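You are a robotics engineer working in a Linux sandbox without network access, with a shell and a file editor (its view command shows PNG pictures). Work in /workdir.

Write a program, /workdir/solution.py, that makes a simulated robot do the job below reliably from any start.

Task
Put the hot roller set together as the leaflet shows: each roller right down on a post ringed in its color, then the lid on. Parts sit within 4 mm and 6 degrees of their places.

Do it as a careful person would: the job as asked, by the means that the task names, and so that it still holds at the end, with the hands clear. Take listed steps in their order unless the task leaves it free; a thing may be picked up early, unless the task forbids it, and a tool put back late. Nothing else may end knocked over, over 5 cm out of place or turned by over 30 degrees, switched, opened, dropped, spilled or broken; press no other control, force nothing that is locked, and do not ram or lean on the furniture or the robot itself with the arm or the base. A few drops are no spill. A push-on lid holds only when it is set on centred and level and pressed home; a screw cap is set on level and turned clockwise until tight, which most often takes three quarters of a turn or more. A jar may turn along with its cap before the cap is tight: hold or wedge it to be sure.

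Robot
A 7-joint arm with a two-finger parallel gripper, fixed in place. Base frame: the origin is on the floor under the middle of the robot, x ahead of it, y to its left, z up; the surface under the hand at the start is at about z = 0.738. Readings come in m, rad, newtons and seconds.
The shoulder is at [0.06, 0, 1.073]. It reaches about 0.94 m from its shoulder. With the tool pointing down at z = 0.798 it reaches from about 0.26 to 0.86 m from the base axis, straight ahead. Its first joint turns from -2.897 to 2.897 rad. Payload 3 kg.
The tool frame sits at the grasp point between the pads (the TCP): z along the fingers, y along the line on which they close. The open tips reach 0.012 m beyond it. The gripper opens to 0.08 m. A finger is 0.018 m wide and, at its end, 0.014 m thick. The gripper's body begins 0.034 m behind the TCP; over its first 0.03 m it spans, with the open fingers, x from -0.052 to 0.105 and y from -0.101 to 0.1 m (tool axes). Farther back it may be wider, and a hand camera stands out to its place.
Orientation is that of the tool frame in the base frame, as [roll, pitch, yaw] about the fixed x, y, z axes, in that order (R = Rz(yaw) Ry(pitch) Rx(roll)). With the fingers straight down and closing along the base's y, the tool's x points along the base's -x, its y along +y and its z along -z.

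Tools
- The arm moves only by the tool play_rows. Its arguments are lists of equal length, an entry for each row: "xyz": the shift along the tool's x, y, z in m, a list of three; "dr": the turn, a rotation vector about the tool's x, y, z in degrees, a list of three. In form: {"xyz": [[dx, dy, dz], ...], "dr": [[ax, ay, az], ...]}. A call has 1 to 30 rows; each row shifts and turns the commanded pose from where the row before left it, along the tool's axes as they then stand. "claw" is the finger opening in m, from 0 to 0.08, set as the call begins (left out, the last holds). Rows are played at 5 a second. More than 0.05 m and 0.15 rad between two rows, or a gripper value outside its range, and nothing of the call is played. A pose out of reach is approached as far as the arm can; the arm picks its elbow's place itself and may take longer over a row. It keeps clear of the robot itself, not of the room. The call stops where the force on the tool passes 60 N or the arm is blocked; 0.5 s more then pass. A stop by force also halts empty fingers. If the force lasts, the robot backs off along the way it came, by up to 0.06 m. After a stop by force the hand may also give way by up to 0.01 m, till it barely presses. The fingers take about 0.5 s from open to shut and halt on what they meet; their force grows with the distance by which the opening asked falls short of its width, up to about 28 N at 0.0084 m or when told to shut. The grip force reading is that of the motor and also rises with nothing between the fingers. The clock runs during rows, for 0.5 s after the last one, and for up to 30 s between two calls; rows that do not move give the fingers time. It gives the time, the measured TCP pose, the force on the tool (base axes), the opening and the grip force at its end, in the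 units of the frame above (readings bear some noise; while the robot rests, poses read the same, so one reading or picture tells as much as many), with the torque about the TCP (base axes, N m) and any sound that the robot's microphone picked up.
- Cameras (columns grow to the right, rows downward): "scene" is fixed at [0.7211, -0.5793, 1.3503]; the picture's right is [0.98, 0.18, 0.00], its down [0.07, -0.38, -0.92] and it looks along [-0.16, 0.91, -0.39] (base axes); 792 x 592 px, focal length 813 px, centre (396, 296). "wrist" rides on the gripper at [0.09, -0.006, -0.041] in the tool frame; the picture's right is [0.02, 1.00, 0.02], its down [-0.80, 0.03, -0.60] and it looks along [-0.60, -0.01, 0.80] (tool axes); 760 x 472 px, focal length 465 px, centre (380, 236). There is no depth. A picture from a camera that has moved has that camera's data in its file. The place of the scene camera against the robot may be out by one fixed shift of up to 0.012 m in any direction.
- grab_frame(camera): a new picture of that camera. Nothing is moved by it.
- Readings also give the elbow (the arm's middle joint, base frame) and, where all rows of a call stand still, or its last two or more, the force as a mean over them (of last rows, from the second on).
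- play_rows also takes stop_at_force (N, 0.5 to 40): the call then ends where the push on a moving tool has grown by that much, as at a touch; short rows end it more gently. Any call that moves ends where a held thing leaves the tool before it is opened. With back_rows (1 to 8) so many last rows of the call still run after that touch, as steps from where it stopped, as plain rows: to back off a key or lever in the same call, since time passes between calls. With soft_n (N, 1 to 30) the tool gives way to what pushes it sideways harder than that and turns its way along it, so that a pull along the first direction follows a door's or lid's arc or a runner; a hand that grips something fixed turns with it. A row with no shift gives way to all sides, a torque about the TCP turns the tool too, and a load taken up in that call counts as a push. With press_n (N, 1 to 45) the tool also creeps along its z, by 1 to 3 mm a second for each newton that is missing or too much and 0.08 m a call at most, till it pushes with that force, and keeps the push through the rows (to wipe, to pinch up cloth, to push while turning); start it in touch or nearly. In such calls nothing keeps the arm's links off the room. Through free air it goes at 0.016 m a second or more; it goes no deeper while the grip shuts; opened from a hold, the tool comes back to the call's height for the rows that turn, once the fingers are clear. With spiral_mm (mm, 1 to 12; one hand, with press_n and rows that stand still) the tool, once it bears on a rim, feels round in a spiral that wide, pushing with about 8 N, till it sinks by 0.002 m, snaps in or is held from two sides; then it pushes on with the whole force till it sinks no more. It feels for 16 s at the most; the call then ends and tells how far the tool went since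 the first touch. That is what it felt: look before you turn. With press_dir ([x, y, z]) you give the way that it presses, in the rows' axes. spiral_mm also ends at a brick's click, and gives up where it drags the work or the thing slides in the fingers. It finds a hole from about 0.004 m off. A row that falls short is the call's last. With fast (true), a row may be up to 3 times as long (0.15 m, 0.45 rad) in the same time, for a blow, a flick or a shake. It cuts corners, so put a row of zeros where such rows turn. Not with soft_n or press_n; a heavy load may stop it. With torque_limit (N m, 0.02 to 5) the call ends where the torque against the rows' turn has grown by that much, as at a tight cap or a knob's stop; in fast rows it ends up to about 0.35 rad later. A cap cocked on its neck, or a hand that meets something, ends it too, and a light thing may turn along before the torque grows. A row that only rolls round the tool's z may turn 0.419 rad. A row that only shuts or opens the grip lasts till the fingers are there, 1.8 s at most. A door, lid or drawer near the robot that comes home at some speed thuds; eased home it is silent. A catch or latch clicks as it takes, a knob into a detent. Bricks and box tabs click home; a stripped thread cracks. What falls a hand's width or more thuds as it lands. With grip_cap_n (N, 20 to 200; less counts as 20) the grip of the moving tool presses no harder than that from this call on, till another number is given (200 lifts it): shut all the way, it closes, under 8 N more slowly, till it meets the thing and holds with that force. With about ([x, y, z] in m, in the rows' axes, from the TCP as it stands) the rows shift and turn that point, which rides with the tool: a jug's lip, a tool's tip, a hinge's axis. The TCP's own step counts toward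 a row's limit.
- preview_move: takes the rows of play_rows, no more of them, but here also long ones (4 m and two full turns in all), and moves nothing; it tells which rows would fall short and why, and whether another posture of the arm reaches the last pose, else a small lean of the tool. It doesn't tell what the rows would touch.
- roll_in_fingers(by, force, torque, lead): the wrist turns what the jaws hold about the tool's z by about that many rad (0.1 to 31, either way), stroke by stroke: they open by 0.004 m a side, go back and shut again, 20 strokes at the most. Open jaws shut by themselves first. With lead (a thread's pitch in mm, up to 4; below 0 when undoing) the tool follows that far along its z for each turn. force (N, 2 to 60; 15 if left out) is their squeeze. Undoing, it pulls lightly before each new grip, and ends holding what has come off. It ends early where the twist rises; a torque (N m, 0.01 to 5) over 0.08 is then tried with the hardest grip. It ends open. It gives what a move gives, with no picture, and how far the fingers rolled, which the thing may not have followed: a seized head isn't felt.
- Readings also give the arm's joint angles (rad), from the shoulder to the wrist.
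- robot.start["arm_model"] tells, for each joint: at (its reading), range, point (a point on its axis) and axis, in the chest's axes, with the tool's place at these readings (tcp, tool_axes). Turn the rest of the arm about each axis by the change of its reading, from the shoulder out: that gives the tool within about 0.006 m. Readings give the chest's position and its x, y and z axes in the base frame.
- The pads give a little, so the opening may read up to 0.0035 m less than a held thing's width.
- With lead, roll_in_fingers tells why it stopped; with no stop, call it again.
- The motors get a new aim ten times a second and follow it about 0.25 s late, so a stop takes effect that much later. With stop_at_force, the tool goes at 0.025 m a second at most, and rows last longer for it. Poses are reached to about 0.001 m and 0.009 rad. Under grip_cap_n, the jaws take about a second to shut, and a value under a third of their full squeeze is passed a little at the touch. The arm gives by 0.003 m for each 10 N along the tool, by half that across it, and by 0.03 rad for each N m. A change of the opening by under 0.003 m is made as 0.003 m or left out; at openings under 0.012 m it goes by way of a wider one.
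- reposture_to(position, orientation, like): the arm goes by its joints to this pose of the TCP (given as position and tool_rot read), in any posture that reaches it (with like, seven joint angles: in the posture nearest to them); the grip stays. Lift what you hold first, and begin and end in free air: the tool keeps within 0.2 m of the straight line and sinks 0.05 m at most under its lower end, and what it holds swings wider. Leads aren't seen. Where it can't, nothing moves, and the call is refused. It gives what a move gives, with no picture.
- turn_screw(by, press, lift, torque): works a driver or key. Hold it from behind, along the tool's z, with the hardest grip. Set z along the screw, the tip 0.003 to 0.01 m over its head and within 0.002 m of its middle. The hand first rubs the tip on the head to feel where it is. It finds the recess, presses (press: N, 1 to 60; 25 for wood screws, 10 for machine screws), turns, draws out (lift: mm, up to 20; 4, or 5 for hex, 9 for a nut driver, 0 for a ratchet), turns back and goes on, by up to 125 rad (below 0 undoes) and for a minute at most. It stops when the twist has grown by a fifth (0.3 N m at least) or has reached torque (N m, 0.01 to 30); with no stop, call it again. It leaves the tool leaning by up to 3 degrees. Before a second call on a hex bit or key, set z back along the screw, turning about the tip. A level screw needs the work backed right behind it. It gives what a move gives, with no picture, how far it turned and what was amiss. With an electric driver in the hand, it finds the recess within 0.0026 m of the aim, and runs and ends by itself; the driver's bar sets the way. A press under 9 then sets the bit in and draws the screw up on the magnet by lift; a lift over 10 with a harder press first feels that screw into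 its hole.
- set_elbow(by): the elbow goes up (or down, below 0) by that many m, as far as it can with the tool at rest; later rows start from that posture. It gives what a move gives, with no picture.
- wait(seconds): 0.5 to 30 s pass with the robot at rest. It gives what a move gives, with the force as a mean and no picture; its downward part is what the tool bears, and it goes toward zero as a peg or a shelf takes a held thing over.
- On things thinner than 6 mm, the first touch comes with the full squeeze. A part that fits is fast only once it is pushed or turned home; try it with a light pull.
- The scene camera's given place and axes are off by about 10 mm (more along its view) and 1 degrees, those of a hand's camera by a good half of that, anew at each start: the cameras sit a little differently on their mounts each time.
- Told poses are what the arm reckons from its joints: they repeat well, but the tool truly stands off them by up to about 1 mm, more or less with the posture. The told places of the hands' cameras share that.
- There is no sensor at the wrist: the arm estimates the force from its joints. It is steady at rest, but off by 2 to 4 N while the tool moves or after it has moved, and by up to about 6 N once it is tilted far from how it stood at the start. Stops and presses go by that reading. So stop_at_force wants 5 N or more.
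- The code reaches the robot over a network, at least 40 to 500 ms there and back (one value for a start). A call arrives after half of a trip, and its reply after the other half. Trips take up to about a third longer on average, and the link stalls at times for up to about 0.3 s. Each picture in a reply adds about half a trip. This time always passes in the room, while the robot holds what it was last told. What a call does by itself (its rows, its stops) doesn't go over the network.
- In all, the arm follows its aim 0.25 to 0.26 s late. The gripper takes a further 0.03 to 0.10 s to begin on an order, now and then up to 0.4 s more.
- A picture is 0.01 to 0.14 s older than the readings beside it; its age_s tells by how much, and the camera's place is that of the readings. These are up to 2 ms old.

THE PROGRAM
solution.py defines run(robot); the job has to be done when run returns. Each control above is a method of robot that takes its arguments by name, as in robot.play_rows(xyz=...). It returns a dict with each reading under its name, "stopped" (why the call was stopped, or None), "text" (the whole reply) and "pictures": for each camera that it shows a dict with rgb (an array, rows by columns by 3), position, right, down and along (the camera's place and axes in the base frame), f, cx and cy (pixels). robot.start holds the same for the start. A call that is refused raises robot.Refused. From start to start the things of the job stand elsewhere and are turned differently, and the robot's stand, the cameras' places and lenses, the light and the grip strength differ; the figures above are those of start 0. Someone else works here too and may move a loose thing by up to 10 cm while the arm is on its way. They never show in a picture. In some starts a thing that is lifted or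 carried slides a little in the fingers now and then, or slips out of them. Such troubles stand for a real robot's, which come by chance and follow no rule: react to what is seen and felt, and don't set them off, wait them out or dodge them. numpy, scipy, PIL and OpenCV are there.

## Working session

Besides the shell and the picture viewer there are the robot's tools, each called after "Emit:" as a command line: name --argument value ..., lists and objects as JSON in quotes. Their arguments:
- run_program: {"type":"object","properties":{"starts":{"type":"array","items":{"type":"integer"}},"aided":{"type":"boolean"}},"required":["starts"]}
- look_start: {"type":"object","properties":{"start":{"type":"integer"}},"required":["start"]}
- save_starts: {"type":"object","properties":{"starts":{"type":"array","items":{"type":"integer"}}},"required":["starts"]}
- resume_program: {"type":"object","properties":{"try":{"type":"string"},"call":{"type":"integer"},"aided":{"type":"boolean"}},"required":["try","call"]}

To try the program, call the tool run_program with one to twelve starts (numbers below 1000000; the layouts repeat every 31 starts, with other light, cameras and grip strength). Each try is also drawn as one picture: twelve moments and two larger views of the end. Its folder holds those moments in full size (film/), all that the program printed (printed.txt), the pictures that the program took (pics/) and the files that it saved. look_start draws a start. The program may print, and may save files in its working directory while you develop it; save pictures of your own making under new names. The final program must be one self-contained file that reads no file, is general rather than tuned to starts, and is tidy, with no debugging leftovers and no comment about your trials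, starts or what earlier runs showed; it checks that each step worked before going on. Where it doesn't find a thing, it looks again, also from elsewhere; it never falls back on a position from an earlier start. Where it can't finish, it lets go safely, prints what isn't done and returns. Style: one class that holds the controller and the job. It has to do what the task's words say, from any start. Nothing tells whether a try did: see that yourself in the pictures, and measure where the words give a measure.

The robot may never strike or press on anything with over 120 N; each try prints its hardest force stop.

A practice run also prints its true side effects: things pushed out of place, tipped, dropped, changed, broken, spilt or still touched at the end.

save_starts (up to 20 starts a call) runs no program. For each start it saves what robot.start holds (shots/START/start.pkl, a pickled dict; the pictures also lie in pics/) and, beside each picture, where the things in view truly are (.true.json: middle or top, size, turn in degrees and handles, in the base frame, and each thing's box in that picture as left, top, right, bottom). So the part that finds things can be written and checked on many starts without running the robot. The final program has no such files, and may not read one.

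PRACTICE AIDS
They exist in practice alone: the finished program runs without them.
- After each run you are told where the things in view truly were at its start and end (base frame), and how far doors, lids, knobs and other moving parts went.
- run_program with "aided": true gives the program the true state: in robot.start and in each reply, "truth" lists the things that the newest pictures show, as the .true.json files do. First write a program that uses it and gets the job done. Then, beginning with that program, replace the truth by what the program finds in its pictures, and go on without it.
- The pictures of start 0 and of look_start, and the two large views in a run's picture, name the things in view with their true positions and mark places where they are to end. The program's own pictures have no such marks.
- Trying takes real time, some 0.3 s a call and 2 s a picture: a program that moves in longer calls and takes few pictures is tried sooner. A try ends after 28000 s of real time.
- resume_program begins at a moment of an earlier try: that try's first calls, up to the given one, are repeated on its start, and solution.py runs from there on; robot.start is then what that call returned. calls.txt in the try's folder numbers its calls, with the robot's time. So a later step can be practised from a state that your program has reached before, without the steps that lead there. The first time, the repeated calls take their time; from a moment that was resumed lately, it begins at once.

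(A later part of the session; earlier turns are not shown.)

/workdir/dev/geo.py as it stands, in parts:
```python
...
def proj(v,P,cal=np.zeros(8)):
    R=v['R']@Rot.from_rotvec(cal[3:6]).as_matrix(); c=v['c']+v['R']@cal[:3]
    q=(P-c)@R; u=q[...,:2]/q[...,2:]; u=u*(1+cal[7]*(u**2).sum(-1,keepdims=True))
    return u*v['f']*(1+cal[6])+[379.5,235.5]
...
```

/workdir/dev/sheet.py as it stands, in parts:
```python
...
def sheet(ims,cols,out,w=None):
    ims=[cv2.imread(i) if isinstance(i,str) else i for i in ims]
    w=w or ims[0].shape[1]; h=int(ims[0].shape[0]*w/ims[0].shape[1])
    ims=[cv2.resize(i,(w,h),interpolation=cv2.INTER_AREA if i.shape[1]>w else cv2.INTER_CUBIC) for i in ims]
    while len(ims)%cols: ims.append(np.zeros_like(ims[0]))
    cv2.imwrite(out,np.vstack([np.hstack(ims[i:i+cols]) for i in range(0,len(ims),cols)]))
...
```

```bash
cd /workdir; cat > dev/geo3.py <<'E'
import sys; sys.path.insert(0,'dev')
import io,contextlib
with contextlib.redirect_stdout(io.StringIO()):
    from geo2 import *
cal=np.array([-0.0055,0.0014,-0.003,-0.005,-0.007,-0.0016,0,0])
a=np.radians(-48); ex=np.array([np.cos(a),np.sin(a),0]); ey=np.array([-np.sin(a),np.cos(a),0])
C=np.array([[.513,.533,.784]+x*ex+y*ey for x in(-.0555,-.006,.051) for y in(-.03,.03)]); rad=np.repeat([.0147,.0175,.021],2)
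T=C+[0,0,.05]; tr=np.repeat([.0043,.0068,.009],2)
th=np.linspace(0,2*np.pi,72,endpoint=False); D=np.c_[np.cos(th),np.sin(th),0*th]
W=np.array([[1,-1,0],[1,-1,0],[-1,.6,.4],[-1,.6,.4],[0,-1,1],[0,-1,1]])
def back(v,u,z,cal,d=0):
    R=v['R']@Rot.from_rotvec(cal[3:6]).as_matrix(); c=v['c']+v['R']@cal[:3]+d
    q=(u-[379.5,235.5])/v['f']/(1+cal[6]); q=q/(1+cal[7]*(q**2).sum(-1,keepdims=True)); r=np.c_[q,np.ones(len(q))]@R.T
    return c+r*((z-c[2])/r[:,2])[:,None]
dv=np.zeros((len(V),3))
for it,span in enumerate([.004,.003,.003]):
    ro=[];to=[]
    for i in [0,1,4,5,6,7,8]:
        v=V[i]
        for k in range(6):
            s=np.linspace(-span,span,61); u=proj(v,C[k]-dv[i]+(rad[k]+s)[None,:,None]*D[:,None],cal)
            ok=(u[...,0].min(1)>2)&(u[...,0].max(1)<757)&(u[...,1].min(1)>2)&(u[...,1].max(1)<375)
            p=map_coordinates(cv2.GaussianBlur((v['rgb']@W[k]),(0,0),1),[u[...,1],u[...,0]],order=1)
            pk=p.max(1); lo=np.maximum(p[:,:5].mean(1),p[:,-5:].mean(1)); c=pk-lo
            if not ok.any(): continue
            ok&=(c>.7*np.percentile(c[ok],80))&(c>15)
            w=np.clip(p-(lo+.4*c)[:,None],0,None)+1e-9; uu=(u*w[...,None]).sum(1)/w.sum(1)[:,None]
            if ok.sum()>20: ro.append((i,k,uu[ok]))
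            if i>4:
                s=np.linspace(-.0025,.0025,51); u=proj(v,T[k]-dv[i]+(tr[k]+s)[None,:,None]*D[:,None],cal)
                p=map_coordinates(cv2.GaussianBlur(v['rgb'][...,2]*1.,(0,0),.7),[u[...,1],u[...,0]],order=3); g=-np.gradient(p,axis=1); j=g.argmax(1)
                ok=(g.max(1)>4)&(u[...,1].max(1)<375)
                if ok.sum()>50: to.append((i,k,u[np.arange(72),j][ok]))
    def un(x): return x[:8],x[8:26].reshape(6,3),x[26:44].reshape(6,3),x[44:50],x[50:68].reshape(6,3),x[68:74],x[74:].reshape(-1,3)
    def res(x):
        cal,P,C,rad,T,tr,dv=un(x)
        return np.concatenate([(proj(V[i],P[k]-dv[i],cal)-u)/.2 for i,k,u in obs]+[(np.linalg.norm(back(V[i],u,C[k,2],cal,dv[i])-C[k],axis=1)-rad[k])/.0003 for i,k,u in ro]+[(np.linalg.norm(back(V[i],u,T[k,2],cal,dv[i])-T[k],axis=1)-tr[k])/.0004 for i,k,u in to]+[cal/([.005]*3+[.01]*3+[.02,.1]),dv.ravel()/.0003])
    s=least_squares(res,np.r_[cal,rol.ravel(),C.ravel(),rad,T.ravel(),tr,dv.ravel()],x_scale=1e-3,loss='cauchy',f_scale=2)
    cal,P,C,rad,T,tr,dv=un(s.x); print(cal,np.median(abs(s.fun[:66]))*.2,np.median(abs(s.fun[66:]))*.3)
print('sd',np.sqrt(np.diag(np.linalg.inv(s.jac.T@s.jac)))[:8])
B=np.array([ex,ey,[0,0,1]]).T
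print(np.c_[(C-[.513,.533,.744])@B,rad,(T-[.513,.533,.744])@B,tr].__mul__(1000).round(2)); print(((P-rol)*1000).round(1).tolist()); print((dv*1000).round(1).tolist())
# deck profile
for i in (6,7,8):
  for e,o,L in((ex,ey,.082),(-ex,ey,.082),(ey,ex,.059),(-ey,ex,.059)):
    s=np.arange(L-.006,L+.012,.001); c=np.array([.513,.533,C[:,2].mean()])
    u=proj(V[i],c-dv[i]+s[:,None,None]*e+(np.linspace(-.004,.004,9)+(.021 if L<.07 else 0))[None,:,None]*o,cal)
    print(i,L,map_coordinates(V[i]['rgb'][...,1]*1.,[u[...,1],u[...,0]],order=1).mean(1).round().astype(int))
E
python dev/geo3.py
```

```text
[-0.0062  0.0013 -0.0008 -0.0044 -0.0048 -0.0034 -0.0064  0.0008] 0.06451351031343222 0.03653048563412363
[-0.006   0.0014 -0.0026 -0.0046 -0.0056 -0.0019 -0.0029 -0.0016] 0.06562981671992674 0.03397189203551299
[-0.006   0.0014 -0.0027 -0.0044 -0.0057 -0.0019 -0.0028 -0.0016] 0.06707582305553217 0.03503530901397857
sd [0.0002 0.0004 0.0007 0.0005 0.0007 0.0008 0.0016 0.0016]
[[-55.3  -30.38  44.27  14.69 -55.51 -30.37  88.66   4.49]
 [-55.76  28.63  44.35  14.69 -56.03  28.67  88.72   4.54]
 [ -5.81 -30.01  44.48  17.55  -6.02 -30.02  88.92   6.81]
 [ -6.27  29.01  44.51  17.56  -6.5   29.    88.94   6.88]
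 [ 51.27 -29.6   44.66  20.89  51.07 -29.6   89.16   9.17]
 [ 50.85  29.43  44.73  20.89  50.65  29.36  89.22   9.19]]
[[-0.1, 0.1, -0.7], [0.6, 0.5, -0.3], [-0.0, 0.5, -0.3], [0.1, 0.4, -0.7], [0.2, 0.4, -0.5], [-0.1, -0.0, -0.6]]
[[-0.0, 0.2, 0.2], [0.1, 0.2, 1.2], [-0.0, 0.1, -0.0], [-0.0, 0.2, 0.3], [0.2, -0.2, -0.0], [0.2, -0.1, -0.3], [0.1, -0.0, -0.4], [-0.3, -0.0, 0.1], [-0.2, -0.3, -0.1], [0.0, 0.0, 0.0], [0.0, 0.0, 0.0]]
6 0.082 [ 60  62  64  65  50  98 175 164 145  68  70  71  74  75  76  77  81  84]
6 0.082 [ 76  75  76  76  63 105 203 124  90  93  94  94  94  95  94  95  96  96]
6 0.059 [ 77  74  75  70 163 163  99 102 103 105 107 108 109 109 110 111 112 113]
6 0.059 [ 62  62  64  65  49  40 115 124 135 151 158 158  73  48  50  53  57  58]
7 0.082 [ 71  73  74  79  66  53  45  70 152 156 169 182 184 175 147 136 130 125]
7 0.082 [ 72  71  70  68  81 108 110 110 111 110 111 110 111 110 111 112 112 110]
7 0.059 [223 217 221 207 228 235 180 161 137 119 117 115 115 114 115 117 118 118]
7 0.059 [ 58  58  60  59  51  46 131 137 148 158 152 100  51  57  59  61  64  66]
8 0.082 [ 81  53  51  55  45 123 175 160  81  85  87  89  91  92  92  96  96  99]
8 0.082 [ 92  95  96  96  91  99 110 166 193 213 223 229 232 232 230 226 218 206]
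8 0.059 [ 86  85  86  92 118 117 118 119 118 117 118 119 118 118 117 118 119 119]
8 0.059 [ 55  54  54  56  49  43  39  50  95 105 121 139 151 150 140 118  99  24]
```

```bash
cd /workdir; python -c "
import pickle
log=pickle.load(open('runs/003_start0/log.pkl','rb'))
for i in (2,3,4): print(log[i][0]['text'].replace('\n',' | ')); print()
print(log[3][0].keys())
"; sed -n 5,11p runs/003_start0/calls.txt
```

```text
time: 9.3 | position: [0.6134, 0.4042, 1.0109] | tool_rot: [3.14, 0.002, 2.465] | contact_force: [-1.2, 0.0, -0.8] | ft_torque: [-0.1, -0.2, 0.01] | width: 0.0799 | gripper_force: 0.1 | joint angles: [0.906, 0.494, -0.337, 1.564, 0.175, 1.11, 1.208] | elbow: [0.2159, 0.1549, 1.3141] | joints allow a turn about the tool's z of: [1.222, -5.061] | chest position: [0.0, 0.0001, 1.073] | chest axes: [[1.0, 0.0, 0.0], [0.0, 1.0, -0.0001], [0.0, 0.0001, 1.0]]

time: 12.1 | position: [0.6734, 0.3711, 1.0046] | tool_rot: [-3.112, -0.337, -2.798] | contact_force: [-1.9, 1.1, -0.4] | ft_torque: [-0.34, -0.27, 0.07] | width: 0.0799 | gripper_force: 0.0 | joint angles: [0.572, 1.072, -0.126, 0.517, 0.136, 1.894, 0.166] | elbow: [0.3321, 0.1631, 1.1519] | out of reach, approached as far as the arm can: row 9 (row 9: the arm is stretched; short by 0.006 m and 0.07 rad) | joints allow a turn about the tool's z of: [1.92, -3.84] | chest position: [0.0002, -0.0, 1.073] | chest axes: [[1.0, 0.0, -0.0001], [0.0, 1.0, 0.0], [0.0001, 0.0, 1.0]]

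time: 15.2 | position: [0.5581, 0.2913, 0.9785] | tool_rot: [3.14, 0.302, -2.613] | contact_force: [-1.2, -0.3, 0.0] | ft_torque: [0.13, -0.25, -0.21] | width: 0.0799 | gripper_force: 0.1 | joint angles: [0.688, 0.098, -0.157, 2.309, 0.038, 0.435, -0.028] | elbow: [0.155, 0.061, 1.3791] | joints allow a turn about the tool's z of: [2.094, -3.665] | chest position: [0.0001, -0.0, 1.073] | chest axes: [[1.0, 0.0, 0.0], [0.0, 1.0, 0.0], [0.0, 0.0, 1.0]]

dict_keys(['stopped', 'text', 'time', 'position', 'tool_rot', 'contact_force', 'ft_torque', 'width', 'gripper_force', 'joint angles', 'elbow', 'out of reach, approached as far as the arm can', "joints allow a turn about the tool's z of", 'chest position', 'chest axes', 'truth', 'pictures'])
5 9.3 s play_rows
6 9.4 s grab_frame
7 12.1 s play_rows
8 12.2 s grab_frame
9 15.2 s play_rows
10 15.3 s grab_frame
11 17.2 s play_rows
```

```bash
cd /workdir; cat > solution.py <<'E'
import numpy as np, pickle
from scipy.spatial.transform import Rotation as Rot
def down(yaw,tilt=0.0):
    return Rot.from_euler('z',yaw).as_matrix()@Rot.from_euler('y',-tilt).as_matrix()@np.diag([-1.,1,-1])
S=np.array([.06,0,1.073]); Z=np.array([0,0,1.])
def stretch(p,R):
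    z=R[:,2]; F=p-.207*z-S; u=F-z*(F@z); return np.linalg.norm(F-.088*u/np.linalg.norm(u))
def az(c): return np.arctan2(c[1],c[0]-.06)
class J:
    def __init__(s,r): s.r=r; s.last=r.start; s.log=[]; s.tr=r.start['truth']
    def pose(s): return np.array(s.last['position']),Rot.from_euler('xyz',s.last['tool_rot']).as_matrix()
    def go(s,p,R,step=0.04,tag=None,**k):
        p0,R0=s.pose(); rv=Rot.from_matrix(R0.T@R).as_rotvec()
        n=int(max(1,np.ceil(np.linalg.norm(p-p0)/step),np.ceil(np.linalg.norm(rv)/0.14)))
        xyz=[];dr=[]
        for i in range(n):
            Ri=R0@Rot.from_rotvec(rv*i/n).as_matrix()
            xyz.append((Ri.T@(p-p0)/n).tolist()); dr.append(np.degrees(rv/n).tolist())
        s.last=s.r.play_rows(xyz=xyz,dr=dr,**k)
        p1,R1=s.pose()
        ex={k:v for k,v in s.last.items() if k not in ['stopped', 'text', 'time', 'position', 'tool_rot', 'contact_force', 'ft_torque', 'width', 'gripper_force', 'joint angles', 'elbow', "joints allow a turn about the tool's z of", 'chest position', 'chest axes', 'truth', 'pictures']}
        if tag or ex or s.last['stopped']: print(' ',tag,np.round((p1-p)*1000,1),s.last['stopped'],s.last['time'],s.last['contact_force'],s.last['width'],s.last['gripper_force'],ex or '')
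    def look(s,tag,c='wrist'):
        r=s.r.grab_frame(camera=c); s.log.append((tag,s.last,r)); s.tr=r['truth']; return r
    def claw(s,w):
        s.last=s.r.play_rows(xyz=[[0,0,0]],dr=[[0,0,0]],claw=w); print('  claw',w,s.last['width'],s.last['gripper_force'],s.last['contact_force'],s.last['time'])
    def view(s,tag,c,yaw,tilt,dist):
        while True:
            R=down(yaw,tilt); p=c-R@(np.array([.088,0,-.044])+dist*np.array([-.52,0,.854]))
            if stretch(p,R)<.7: break
            tilt+=.04; yaw+=.1*(az(c)-yaw)
        s.go(p,R); return s.look(tag)
    def find(s,name,near=None):
        L=[t for t in s.tr if name in t['name']]
        if near is not None: L.sort(key=lambda t:np.linalg.norm(np.array(t['centre'])-near))
        return L
def run(robot):
    j=J(robot)
    try: job(j)
    finally: pickle.dump(j.log,open('log.pkl','wb'))
def job(j):
    rs=[t for t in j.tr if t['name'].endswith('roller')]; lid=j.find('heater lid')[0]
    c=np.mean([t['centre'] for t in rs],0); a=az(c)
    j.view('rollers',c,a,0,.38)
    c=(c*.55+np.array(lid['centre'])*.45); j.view('survey',c,az(c),0,.38)
    h=j.find('roller heater')[0]; c=np.array(h['centre']); a=az(c)
    j.view('heater',c,a,-.3,.25); j.view('heater',c,a+1.2,0,.27); j.view('heater',c,a-1.2,0,.27)
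    sc=h['size'][0]/.18; zb=h['foot_top_z'][0]; H=.062*sc
    for i,t in enumerate(rs):
        c=np.array(t['centre']); print(t['name'],c)
        j.view('roller',c,az(c),0,.24); t=j.find(t['name'],c)[0]; c=np.array(t['centre'])
        hy=np.radians(h['yaw']); R=down(az(c)); g=np.r_[c[:2],zb+H-.008]
        j.go(g+.05*Z,R,claw=t['size'][0]+.016); j.look('hover'); t=j.find(t['name'],c)[0];print('  ',t['centre']); 
        if np.linalg.norm(t['centre'][:2]-g[:2])>.002: g[:2]=t['centre'][:2]; j.go(g+.05*Z,R)
        j.go(g,R,step=.015,tag='down'); j.claw(0.0); j.look('gripped')
        up=zb+.09*sc+H-.008+.02
        j.go(np.r_[g[:2],up],R,step=.025,tag='lift')
        hy=np.radians(h['yaw']); ex=np.array([np.cos(hy),np.sin(hy),0]); ey=np.cross(Z,ex)
        post=np.array(h['centre'])+sc*([-.0564,-.0061,.0519][i//2]*ex+(.03 if i%2==0 else -.03)*ey)
        R=down(hy+np.pi/2+(.75 if i%2 else -.75))
        j.go(np.r_[post[:2],up-.012],R,step=.025,tag='carry'); j.look('held'); print('  ',j.find(t['name'],j.pose()[0])[0],j.pose()[0],j.find('roller heater'))
        post[2]=zb+.045*sc+H-.008
        j.go(post-.004*Z,R,step=.005,stop_at_force=8,tag='insert'); j.look('seated'); print('  ',j.find(t['name'],j.pose()[0])[0])
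        j.claw(t['size'][0]+.009); j.go(post+.07*Z,R,step=.02,tag='up')
        j.view('check',np.array(h['centre'])+.03*Z,hy+np.pi/2,-.2,.24); print('  ',j.find(t['name'],post)[0]); h=(j.find('roller heater')+[h])[0]
    c=np.array(lid['centre'])+.04*Z; j.view('lid',c,az(c),0,.28); lid=j.find('heater lid')[0]; c=np.array(lid['centre'])+.04*Z
    j.view('lid',c,az(c)-.8,0,.2);j.view('lid',c,az(c)+.8,0,.2); lid=j.find('heater lid')[0]; c=np.array(lid['centre']); print(lid)
    y=az(c)+(np.radians(lid['yaw'])-az(c)+np.pi/2)%np.pi-np.pi/2; R=down(y); g=np.r_[c[:2],lid['foot_top_z'][1]-.002]
    j.go(g+.04*Z,R,claw=.035); j.look('lidhover'); j.go(g-.01*Z,R,step=.005,stop_at_force=6,tag='down'); g[2]=j.pose()[0][2]+.002; print(g); j.go(g,R); j.claw(0.); j.look('lidgrip')
    j.go(g+.125*Z,R,step=.025,tag='lift')
    y2=y+(hy-y+np.pi/2)%np.pi-np.pi/2; R=down(y2); p=np.r_[h['centre'][:2],g[2]+.125]
    j.go(p,R,step=.025,tag='carry'); j.look('lidheld');j.go(p-.07*Z,R,step=.01,tag='lower');j.look('lidlow'); print(j.find('heater'))
    p[2]=g[2]+.03;j.go(p,R,step=.005,stop_at_force=8,tag='set'); j.claw(.035); j.go(p+.08*Z,R)
    c=np.array(h['centre'])+.05*Z; j.view('final',c,az(c),0,.25); print(j.find('heater')); j.look('scene','scene')
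E
```

```text
(no output)
```

Emit:
run_program --starts '[9,10,12]' --aided true

```text
start 9: the program ran to its end; ended at 175 s after 129 calls; force stops 0; side effects: none; picture: runs/004_start9/film.png
truly, at the start (base frame, m): small pink roller middle [0.553, -0.196, 0.777], turned 18.0 degrees; small pink roller middle [0.639, -0.289, 0.777], turned 86.0 degrees; medium teal roller middle [0.709, -0.328, 0.777], turned 178.0 degrees; medium teal roller middle [0.666, -0.152, 0.777], turned -60.0 degrees; large purple roller middle [0.551, -0.274, 0.777], turned 72.0 degrees; large purple roller middle [0.762, -0.188, 0.777], turned 117.0 degrees; heater lid middle [0.635, 0.243, 0.794], turned 87.0 degrees; roller heater middle [0.646, -0.015, 0.792], turned -92.0 degrees; roller board middle [0.656, -0.015, 0.744], turned -92.0 degrees
truly, at the end (base frame, m): small pink roller middle [0.678, 0.039, 0.823], turned -6.0 degrees; small pink roller middle [0.619, 0.041, 0.823], turned 154.0 degrees; medium teal roller middle [0.676, -0.01, 0.823], turned 159.0 degrees; medium teal roller middle [0.617, -0.008, 0.823], turned -5.0 degrees; large purple roller middle [0.674, -0.067, 0.823], turned 41.0 degrees; large purple roller middle [0.615, -0.065, 0.823], turned 172.0 degrees; heater lid middle [0.646, -0.015, 0.832], turned 88.0 degrees; roller heater middle [0.646, -0.015, 0.792], turned -92.0 degrees; roller board middle [0.656, -0.015, 0.744], turned -92.0 degrees; roller leaflet middle [0.926, 0.009, 0.874], turned -93.0 degrees
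ow 12: the force on the tool changed by as much as was asked; the commanded pose now lies on the row's line, as far along as the tool got 139.7 [-4.0, -2.1, 1.8] 0.0377 28.0 {'stopped in row 12': "the force on the tool changed by as much as was asked; the commanded pose now lies on the row's line, as far along as the tool got"}
   {'name': 'large purple roller', 'centre': [0.615, -0.065, 0.823], 'size': [0.038, 0.038, 0.061], 'yaw': 173.0, 'tilt': 1, 'foot_top_z': [0.792, 0.854]}
  claw 0.047 0.0477 0.1 [-0.8, -0.5, 0.7] 140.9
  up [-0.6  0.7 -0.6] None 142.4 [1.3, 1.0, -0.9] 0.0477 0.1 
   {'name': 'large purple roller', 'centre': [0.615, -0.065, 0.823], 'size': [0.038, 0.038, 0.061], 'yaw': 172.0, 'tilt': 0, 'foot_top_z': [0.792, 0.853]}
{'name': 'heater lid', 'centre': [0.635, 0.243, 0.794], 'size': [0.173, 0.125, 0.095], 'yaw': 87.0, 'tilt': 0, 'foot_top_z': [0.747, 0.842]}
  down [ 0.3 -0.8  4.7] stopped in row 10: the force on the tool changed by as much as was asked; the commanded pose now lies on the row's line, as far along as the tool got 157.3 [0.3, 1.8, 1.3] 0.0347 0.1 {'stopped in row 10': "the force on the tool changed by as much as was asked; the commanded pose now lies on the row's line, as far along as the tool got"}
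[0.635  0.243  0.8367]
  claw 0.0 0.015 28.0 [0.5, 0.8, -0.1] 159.3
  lift [-0.3  0.4 -0.1] None 161.4 [0.6, 2.0, -2.6] 0.015 27.7 
  carry [-0.2  0.9  1.8] None 164.2 [0.7, 0.6, -1.3] 0.015 27.9 
  lower [ 0.1 -0.4 -0.3] None 166.8 [0.1, 0.6, -0.2] 0.015 27.9 
[{'name': 'heater lid', 'centre': [0.646, -0.015, 0.848], 'size': [0.173, 0.125, 0.095], 'yaw': 88.0, 'tilt': 0, 'foot_top_z': [0.8, 0.897]}, {'name': 'roller heater', 'centre': [0.646, -0.015, 0.792], 'size': [0.176, 0.129, 0.09], 'yaw': -92.0, 'tilt': 0, 'foot_top_z': [0.747, 0.837]}]
  set [-0.5 -0.2  8.1] stopped in row 5: the force on the tool changed by as much as was asked; the commanded pose now lies on the row's line, as far along as the tool got 169.0 [0.1, 1.5, 1.8] 0.015 27.9 {'stopped in row 5': "the force on the tool changed by as much as was asked; the commanded pose now lies on the row's line, as far along as the tool got"}
  claw 0.035 0.0348 0.0 [1.1, 0.4, 0.9] 170.1
[{'name': 'heater lid', 'centre': [0.646, -0.015, 0.832], 'size': [0.173, 0.125, 0.095], 'yaw': 88.0, 'tilt': 0, 'foot_top_z': [0.785, 0.879]}, {'name': 'roller heater', 'centre': [0.646, -0.015, 0.792], 'size': [0.176, 0.129, 0.09], 'yaw': -92.0, 'tilt': 0, 'foot_top_z': [0.747, 0.837]}]

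start 10: the program ran to its end; ended at 173 s after 129 calls; force stops 0; side effects: none; picture: runs/004_start10/film.png
truly, at the start (base frame, m): small pink roller middle [0.57, -0.053, 0.769], turned 86.0 degrees; small pink roller middle [0.669, -0.212, 0.769], turned -64.0 degrees; medium teal roller middle [0.749, -0.161, 0.769], turned -53.0 degrees; medium teal roller middle [0.665, -0.059, 0.769], turned -109.0 degrees; large purple roller middle [0.566, -0.18, 0.769], turned 50.0 degrees; large purple roller middle [0.768, -0.07, 0.769], turned -23.0 degrees; heater lid middle [0.72, 0.359, 0.786], turned 155.0 degrees
truly, at the end (base frame, m): small pink roller middle [0.703, 0.16, 0.814], turned 46.0 degrees; small pink roller middle [0.645, 0.164, 0.814], turned -5.0 degrees; medium teal roller middle [0.701, 0.113, 0.814], turned -87.0 degrees; medium teal roller middle [0.643, 0.115, 0.814], turned -62.0 degrees; large purple roller middle [0.698, 0.056, 0.814], turned 23.0 degrees; large purple roller middle [0.641, 0.06, 0.814], turned 22.0 degrees; heater lid middle [0.671, 0.107, 0.823], turned 87.0 degrees; roller heater middle [0.672, 0.108, 0.784], turned -93.0 degrees; roller board middle [0.681, 0.108, 0.737], turned -93.0 degrees; roller leaflet middle [0.949, 0.102, 0.867], turned -96.0 degrees
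pped in row 11: the force on the tool changed by as much as was asked; the commanded pose now lies on the row's line, as far along as the tool got 134.6 [0.4, -1.5, 1.5] 0.0372 36.9 {'stopped in row 11': "the force on the tool changed by as much as was asked; the commanded pose now lies on the row's line, as far along as the tool got"}
   {'name': 'large purple roller', 'centre': [0.641, 0.06, 0.814], 'size': [0.037, 0.037, 0.06], 'yaw': 22.0, 'tilt': 1, 'foot_top_z': [0.784, 0.844]}
  claw 0.046 0.0461 0.1 [1.2, -0.5, 0.8] 136.3
  up [-0.4  0.8  0.1] None 137.8 [-0.7, 0.4, -0.7] 0.0461 0.0 
   {'name': 'large purple roller', 'centre': [0.641, 0.06, 0.814], 'size': [0.037, 0.037, 0.06], 'yaw': 22.0, 'tilt': 0, 'foot_top_z': [0.784, 0.844]}
{'name': 'heater lid', 'centre': [0.72, 0.359, 0.786], 'size': [0.169, 0.123, 0.093], 'yaw': 155.0, 'tilt': 0, 'foot_top_z': [0.739, 0.832]}
  down [0.4 0.  7.5] stopped in row 11: the force on the tool changed by as much as was asked; the commanded pose now lies on the row's line, as far along as the tool got 154.9 [0.4, 0.1, 2.6] 0.0352 0.1 {'stopped in row 11': "the force on the tool changed by as much as was asked; the commanded pose now lies on the row's line, as far along as the tool got"}
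[0.72   0.359  0.8295]
  claw 0.0 0.0146 37.1 [1.2, 0.5, 0.3] 157.0
  lift [-0.1 -0.5  0.2] None 159.3 [-0.7, 0.5, -0.9] 0.0146 37.7 
  carry [ 0.3  0.2 -1.5] None 162.2 [1.4, 0.1, -0.5] 0.0146 37.0 
  lower [-0.6  0.4 -0.4] None 164.7 [0.2, 0.2, 0.7] 0.0146 37.0 
[{'name': 'heater lid', 'centre': [0.671, 0.107, 0.841], 'size': [0.169, 0.123, 0.093], 'yaw': 86.0, 'tilt': 0, 'foot_top_z': [0.795, 0.888]}, {'name': 'roller heater', 'centre': [0.672, 0.108, 0.784], 'size': [0.173, 0.127, 0.088], 'yaw': -93.0, 'tilt': 0, 'foot_top_z': [0.739, 0.828]}]
  set [0.  0.1 6.9] stopped in row 5: the force on the tool changed by as much as was asked; the commanded pose now lies on the row's line, as far along as the tool got 166.9 [-1.1, -1.1, 3.3] 0.0146 37.1 {'stopped in row 5': "the force on the tool changed by as much as was asked; the commanded pose now lies on the row's line, as far along as the tool got"}
  claw 0.035 0.0346 0.0 [0.2, -0.4, 2.4] 168.1
[{'name': 'heater lid', 'centre': [0.671, 0.107, 0.823], 'size': [0.169, 0.123, 0.093], 'yaw': 87.0, 'tilt': 0, 'foot_top_z': [0.777, 0.87]}, {'name': 'roller heater', 'centre': [0.672, 0.108, 0.784], 'size': [0.173, 0.127, 0.088], 'yaw': -93.0, 'tilt': 0, 'foot_top_z': [0.739, 0.828]}]

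start 12: the program ran to its end; ended at 180 s after 129 calls; force stops 0; side effects: none; picture: runs/004_start12/film.png
truly, at the start (base frame, m): small pink roller middle [0.585, -0.119, 0.784], turned 105.0 degrees; small pink roller middle [0.681, -0.224, 0.784], turned 120.0 degrees; medium teal roller middle [0.786, -0.218, 0.784], turned 139.0 degrees; medium teal roller middle [0.698, -0.091, 0.784], turned -141.0 degrees; large purple roller middle [0.584, -0.22, 0.784], turned -158.0 degrees; large purple roller middle [0.769, -0.14, 0.784], turned -118.0 degrees; heater lid middle [0.691, 0.277, 0.802], turned 178.0 degrees; roller heater middle [0.679, 0.054, 0.799], turned -88.0 degrees; roller board middle [0.689, 0.054, 0.75], turned -88.0 degrees
truly, at the end (base frame, m): small pink roller middle [0.708, 0.111, 0.831], turned 76.0 degrees; small pink roller middle [0.648, 0.109, 0.831], turned -175.0 degrees; medium teal roller middle [0.709, 0.06, 0.831], turned 114.0 degrees; medium teal roller middle [0.65, 0.058, 0.831], turned -88.0 degrees; large purple roller middle [0.711, 0.003, 0.831], turned -176.0 degrees; large purple roller middle [0.651, 0.001, 0.831], turned -62.0 degrees; heater lid middle [0.681, 0.053, 0.84], turned 92.0 degrees; roller heater middle [0.68, 0.054, 0.799], turned -88.0 degrees; roller board middle [0.689, 0.054, 0.75], turned -88.0 degrees; roller leaflet middle [0.959, 0.027, 0.88], turned -89.0 degrees
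pped in row 12: the force on the tool changed by as much as was asked; the commanded pose now lies on the row's line, as far along as the tool got 140.8 [-0.9, -1.6, 1.8] 0.0386 38.3 {'stopped in row 12': "the force on the tool changed by as much as was asked; the commanded pose now lies on the row's line, as far along as the tool got"}
   {'name': 'large purple roller', 'centre': [0.652, 0.001, 0.831], 'size': [0.039, 0.039, 0.062], 'yaw': -62.0, 'tilt': 0, 'foot_top_z': [0.8, 0.862]}
  claw 0.048 0.0487 0.1 [0.4, -1.2, 0.3] 142.3
  up [-0.4  0.5 -0.6] None 143.9 [1.7, 0.3, 0.1] 0.0487 0.1 
   {'name': 'large purple roller', 'centre': [0.651, 0.001, 0.831], 'size': [0.039, 0.039, 0.062], 'yaw': -62.0, 'tilt': 0, 'foot_top_z': [0.8, 0.862]}
{'name': 'heater lid', 'centre': [0.691, 0.277, 0.802], 'size': [0.176, 0.128, 0.097], 'yaw': 178.0, 'tilt': 0, 'foot_top_z': [0.753, 0.85]}
  down [ 0.  -0.5  4.8] stopped in row 10: the force on the tool changed by as much as was asked; the commanded pose now lies on the row's line, as far along as the tool got 160.5 [1.0, -0.5, 1.4] 0.0348 0.5 {'stopped in row 10': "the force on the tool changed by as much as was asked; the commanded pose now lies on the row's line, as far along as the tool got"}
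[0.691  0.277  0.8448]
  claw 0.0 0.0151 38.1 [1.7, -1.1, 0.1] 162.7
  lift [-0.6  0.4 -0.4] None 165.1 [1.7, 1.2, -1.1] 0.0151 38.3 
  carry [ 0.  -0.2  0.3] None 168.1 [1.3, -0.3, -1.9] 0.0151 38.1 
  lower [-0.4 -0.4 -0.4] None 170.8 [0.1, 0.7, -0.2] 0.0151 37.7 
[{'name': 'heater lid', 'centre': [0.68, 0.053, 0.856], 'size': [0.176, 0.128, 0.097], 'yaw': 92.0, 'tilt': 0, 'foot_top_z': [0.808, 0.905]}, {'name': 'roller heater', 'centre': [0.68, 0.054, 0.799], 'size': [0.18, 0.132, 0.092], 'yaw': -88.0, 'tilt': 0, 'foot_top_z': [0.753, 0.845]}]
  set [0.3 0.  8.6] stopped in row 5: the force on the tool changed by as much as was asked; the commanded pose now lies on the row's line, as far along as the tool got 173.1 [0.8, -0.7, 0.8] 0.0151 37.9 {'stopped in row 5': "the force on the tool changed by as much as was asked; the commanded pose now lies on the row's line, as far along as the tool got"}
  claw 0.035 0.0351 0.1 [1.0, 0.3, 0.0] 174.3
[{'name': 'heater lid', 'centre': [0.681, 0.053, 0.84], 'size': [0.176, 0.128, 0.097], 'yaw': 92.0, 'tilt': 0, 'foot_top_z': [0.792, 0.889]}, {'name': 'roller heater', 'centre': [0.68, 0.054, 0.799], 'size': [0.18, 0.132, 0.092], 'yaw': -88.0, 'tilt': 0, 'foot_top_z': [0.753, 0.845]}]
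```

```bash
cd /workdir/runs; for s in 9 10 12; do grep -A1 -E "^  (carry|insert)" 004_start$s/printed.txt | sed -e "s/stopped in row.*tool got //" -e "s/{'stopped.*//" -e "s/\[{'name': 'roller heater.*//" -e "s/'size.*'tilt/tilt/" | grep -v '^--' | cut -c1-150 | grep -v carry | head -18 | awk 'NR%3!=0'; done; grep "claw 0.0 " 004_start12/printed.txt
cd /workdir; python -c "
import pickle,sys;sys.path.insert(0,'dev');from sheet import *
L=pickle.load(open('runs/004_start12/log.pkl','rb'))
def g(tag,i=0): return [list(r['pictures'].values())[0]['rgb'][...,::-1] for t,l,r in L if t==tag][i]
sheet([g('hover',2),g('gripped',2),g('held',2),g('held',5),g('check',5),g('lid',1),g('lidgrip'),g('lidlow'),g('final')],3,'/tmp/s.png',560)
"
```

```text
   {'name': 'small pink roller', 'centre': [0.679, 0.038, 0.874], tilt': 0, 'foot_top_z': [0.843, 0.904]} [0.6788 0.0381 0.8964] 
  insert [ 0.6 -0.3  5.7] 34.3 [-0.9, 0.2, 1.4] 0.0247 28.4 
   {'name': 'small pink roller', 'centre': [0.62, 0.041, 0.874], tilt': 1, 'foot_top_z': [0.843, 0.904]} [0.62   0.041  0.8959] 
  insert [ 0.5 -0.4  5.3] 55.2 [-0.4, 1.5, 1.1] 0.0247 28.2 
   {'name': 'medium teal roller', 'centre': [0.676, -0.01, 0.872], tilt': 0, 'foot_top_z': [0.842, 0.903]} [ 0.6762 -0.0115  0.8955] 
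  insert [ 0.8 -0.3  6.7] 76.9 [-0.4, 0.6, 0.4] 0.0306 28.2 
   {'name': 'medium teal roller', 'centre': [0.618, -0.008, 0.871], tilt': 1, 'foot_top_z': [0.84, 0.902]} [ 0.6171 -0.0081  0.8958] 
  insert [-0.1  0.1  7.3] 95.9 [-1.0, 0.9, 1.4] 0.0302 27.6 
   {'name': 'large purple roller', 'centre': [0.674, -0.067, 0.875], tilt': 1, 'foot_top_z': [0.844, 0.906]} [ 0.673  -0.0677  0.8968] 
  insert [-0.4 -0.7  4.8] 117.5 [0.2, 0.8, 1.6] 0.0376 27.9 
   {'name': 'large purple roller', 'centre': [0.616, -0.065, 0.874], tilt': 0, 'foot_top_z': [0.844, 0.905]} [ 0.6147 -0.0658  0.895 ] 
  insert [-0.3 -0.1  3.9] 139.7 [-4.0, -2.1, 1.8] 0.0377 28.0 
   {'name': 'small pink roller', 'centre': [0.704, 0.159, 0.862], tilt': 1, 'foot_top_z': [0.832, 0.892]} [0.7042 0.1604 0.8836] 
  insert [-0.3  1.2  6.1] 30.0 [-0.3, 1.5, 2.1] 0.0244 37.6 
   {'name': 'small pink roller', 'centre': [0.645, 0.164, 0.865], tilt': 2, 'foot_top_z': [0.834, 0.895]} [0.6455 0.163  0.8858] 
  insert [ 0.3 -0.   5.4] 51.6 [-0.8, -0.3, 1.5] 0.0244 37.0 
   {'name': 'medium teal roller', 'centre': [0.701, 0.112, 0.864], tilt': 1, 'foot_top_z': [0.834, 0.894]} [0.7014 0.1124 0.8848] 
  insert [-0.1 -0.2  5.3] 72.9 [0.7, -0.7, 1.9] 0.0306 36.8 
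   {'name': 'medium teal roller', 'centre': [0.644, 0.117, 0.864], tilt': 1, 'foot_top_z': [0.834, 0.894]} [0.6439 0.1163 0.8845] 
  insert [-0.3 -1.2  4.5] 92.3 [0.5, -0.1, 2.4] 0.0306 37.1 
   {'name': 'large purple roller', 'centre': [0.698, 0.055, 0.863], tilt': 1, 'foot_top_z': [0.833, 0.893]} [0.6985 0.056  0.8838] 
  insert [0.1 0.3 4.8] 113.7 [0.4, 3.7, 1.9] 0.0371 36.7 
   {'name': 'large purple roller', 'centre': [0.64, 0.06, 0.863], tilt': 1, 'foot_top_z': [0.833, 0.893]} [0.6401 0.0597 0.8836] 
  insert [ 0.5 -0.5  5.4] 134.6 [0.4, -1.5, 1.5] 0.0372 36.9 
   {'name': 'small pink roller', 'centre': [0.708, 0.111, 0.884], tilt': 0, 'foot_top_z': [0.853, 0.915]} [0.7081 0.1102 0.9071] 
  insert [ 0.9 -0.6  5.3] 32.5 [-0.4, -1.1, 1.5] 0.0249 38.1 
   {'name': 'small pink roller', 'centre': [0.646, 0.109, 0.881], tilt': 2, 'foot_top_z': [0.85, 0.912]} [0.646  0.1087 0.9036] 
  insert [ 0.5 -0.1  6.4] 55.3 [0.7, -0.4, 0.5] 0.0252 38.3 
   {'name': 'medium teal roller', 'centre': [0.71, 0.061, 0.882], tilt': 2, 'foot_top_z': [0.851, 0.914]} [0.7103 0.0602 0.9055] 
  insert [ 0.7 -0.5  6. ] 77.2 [0.2, -1.9, 1.1] 0.0316 38.4 
   {'name': 'medium teal roller', 'centre': [0.649, 0.058, 0.88], tilt': 2, 'foot_top_z': [0.848, 0.912]} [0.6489 0.0581 0.9048] 
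  insert [0.4 0.1 7.9] 97.7 [-1.0, -3.5, 1.5] 0.0307 37.9 
   {'name': 'large purple roller', 'centre': [0.711, 0.003, 0.881], tilt': 0, 'foot_top_z': [0.85, 0.912]} [0.7113 0.0026 0.9041] 
  insert [-0.3 -0.4  5.3] 119.9 [0.3, -0.7, 1.2] 0.0383 37.9 
   {'name': 'large purple roller', 'centre': [0.651, 0.002, 0.881], tilt': 0, 'foot_top_z': [0.85, 0.912]} [0.651 0.001 0.905] 
  insert [ 0.7 -0.7  6.8] 140.8 [-0.9, -1.6, 1.8] 0.0386 38.3 
  claw 0.0 0.0252 37.9 [1.0, -0.9, 1.8] 23.6
  claw 0.0 0.0252 38.2 [1.9, -0.8, 0.6] 45.5
  claw 0.0 0.0316 38.3 [1.6, -0.4, 0.5] 68.0
  claw 0.0 0.0307 38.0 [-1.1, 1.5, 7.2] 89.5
  claw 0.0 0.0383 38.0 [1.2, -1.5, 0.1] 110.9
  claw 0.0 0.0386 38.4 [0.7, 0.5, -0.2] 132.6
  claw 0.0 0.0151 38.1 [1.7, -1.1, 0.1] 162.7
```

View /tmp/s.png

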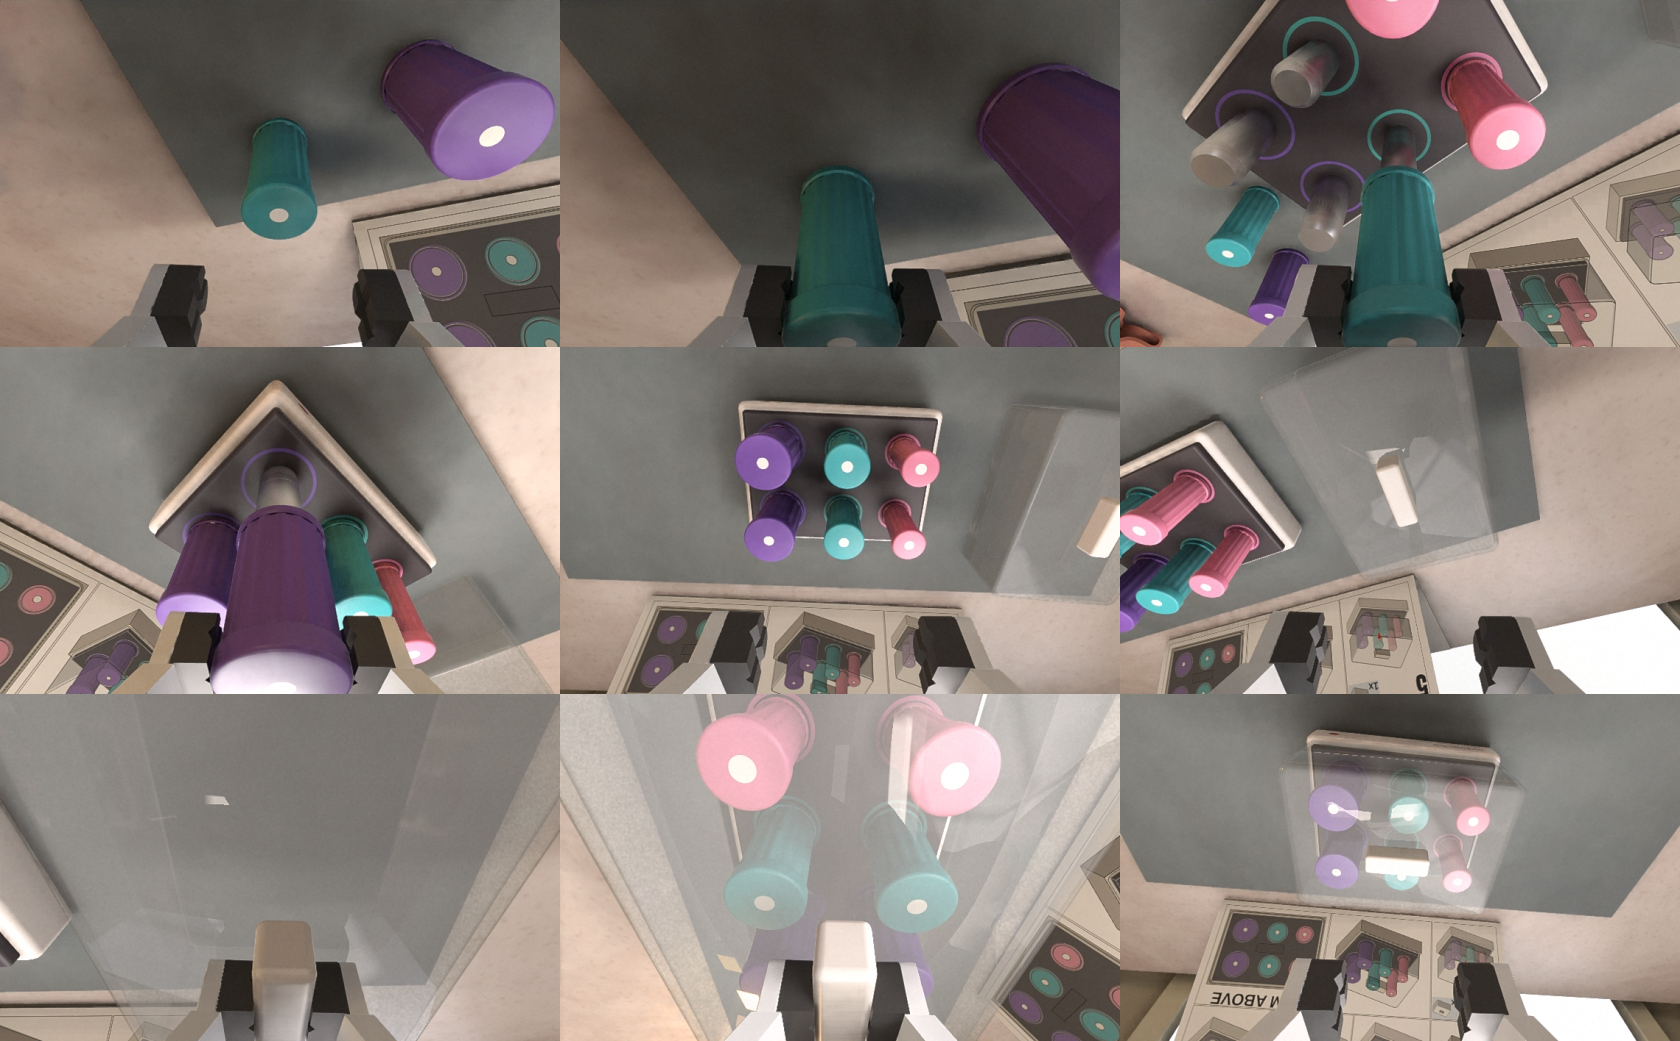

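```bash
cd /workdir; python - <<'E'
s=open('solution.py').read()
s=s.replace("def down(","_f=open('out.txt','w')\ndef print(*a): _f.write(' '.join(map(str,a))+'\\n'); _f.flush()\ndef down(",1)
open('solution.py','w').write(s); open('dev/aided.py','w').write(s)
E
```

```text
(no output)
```

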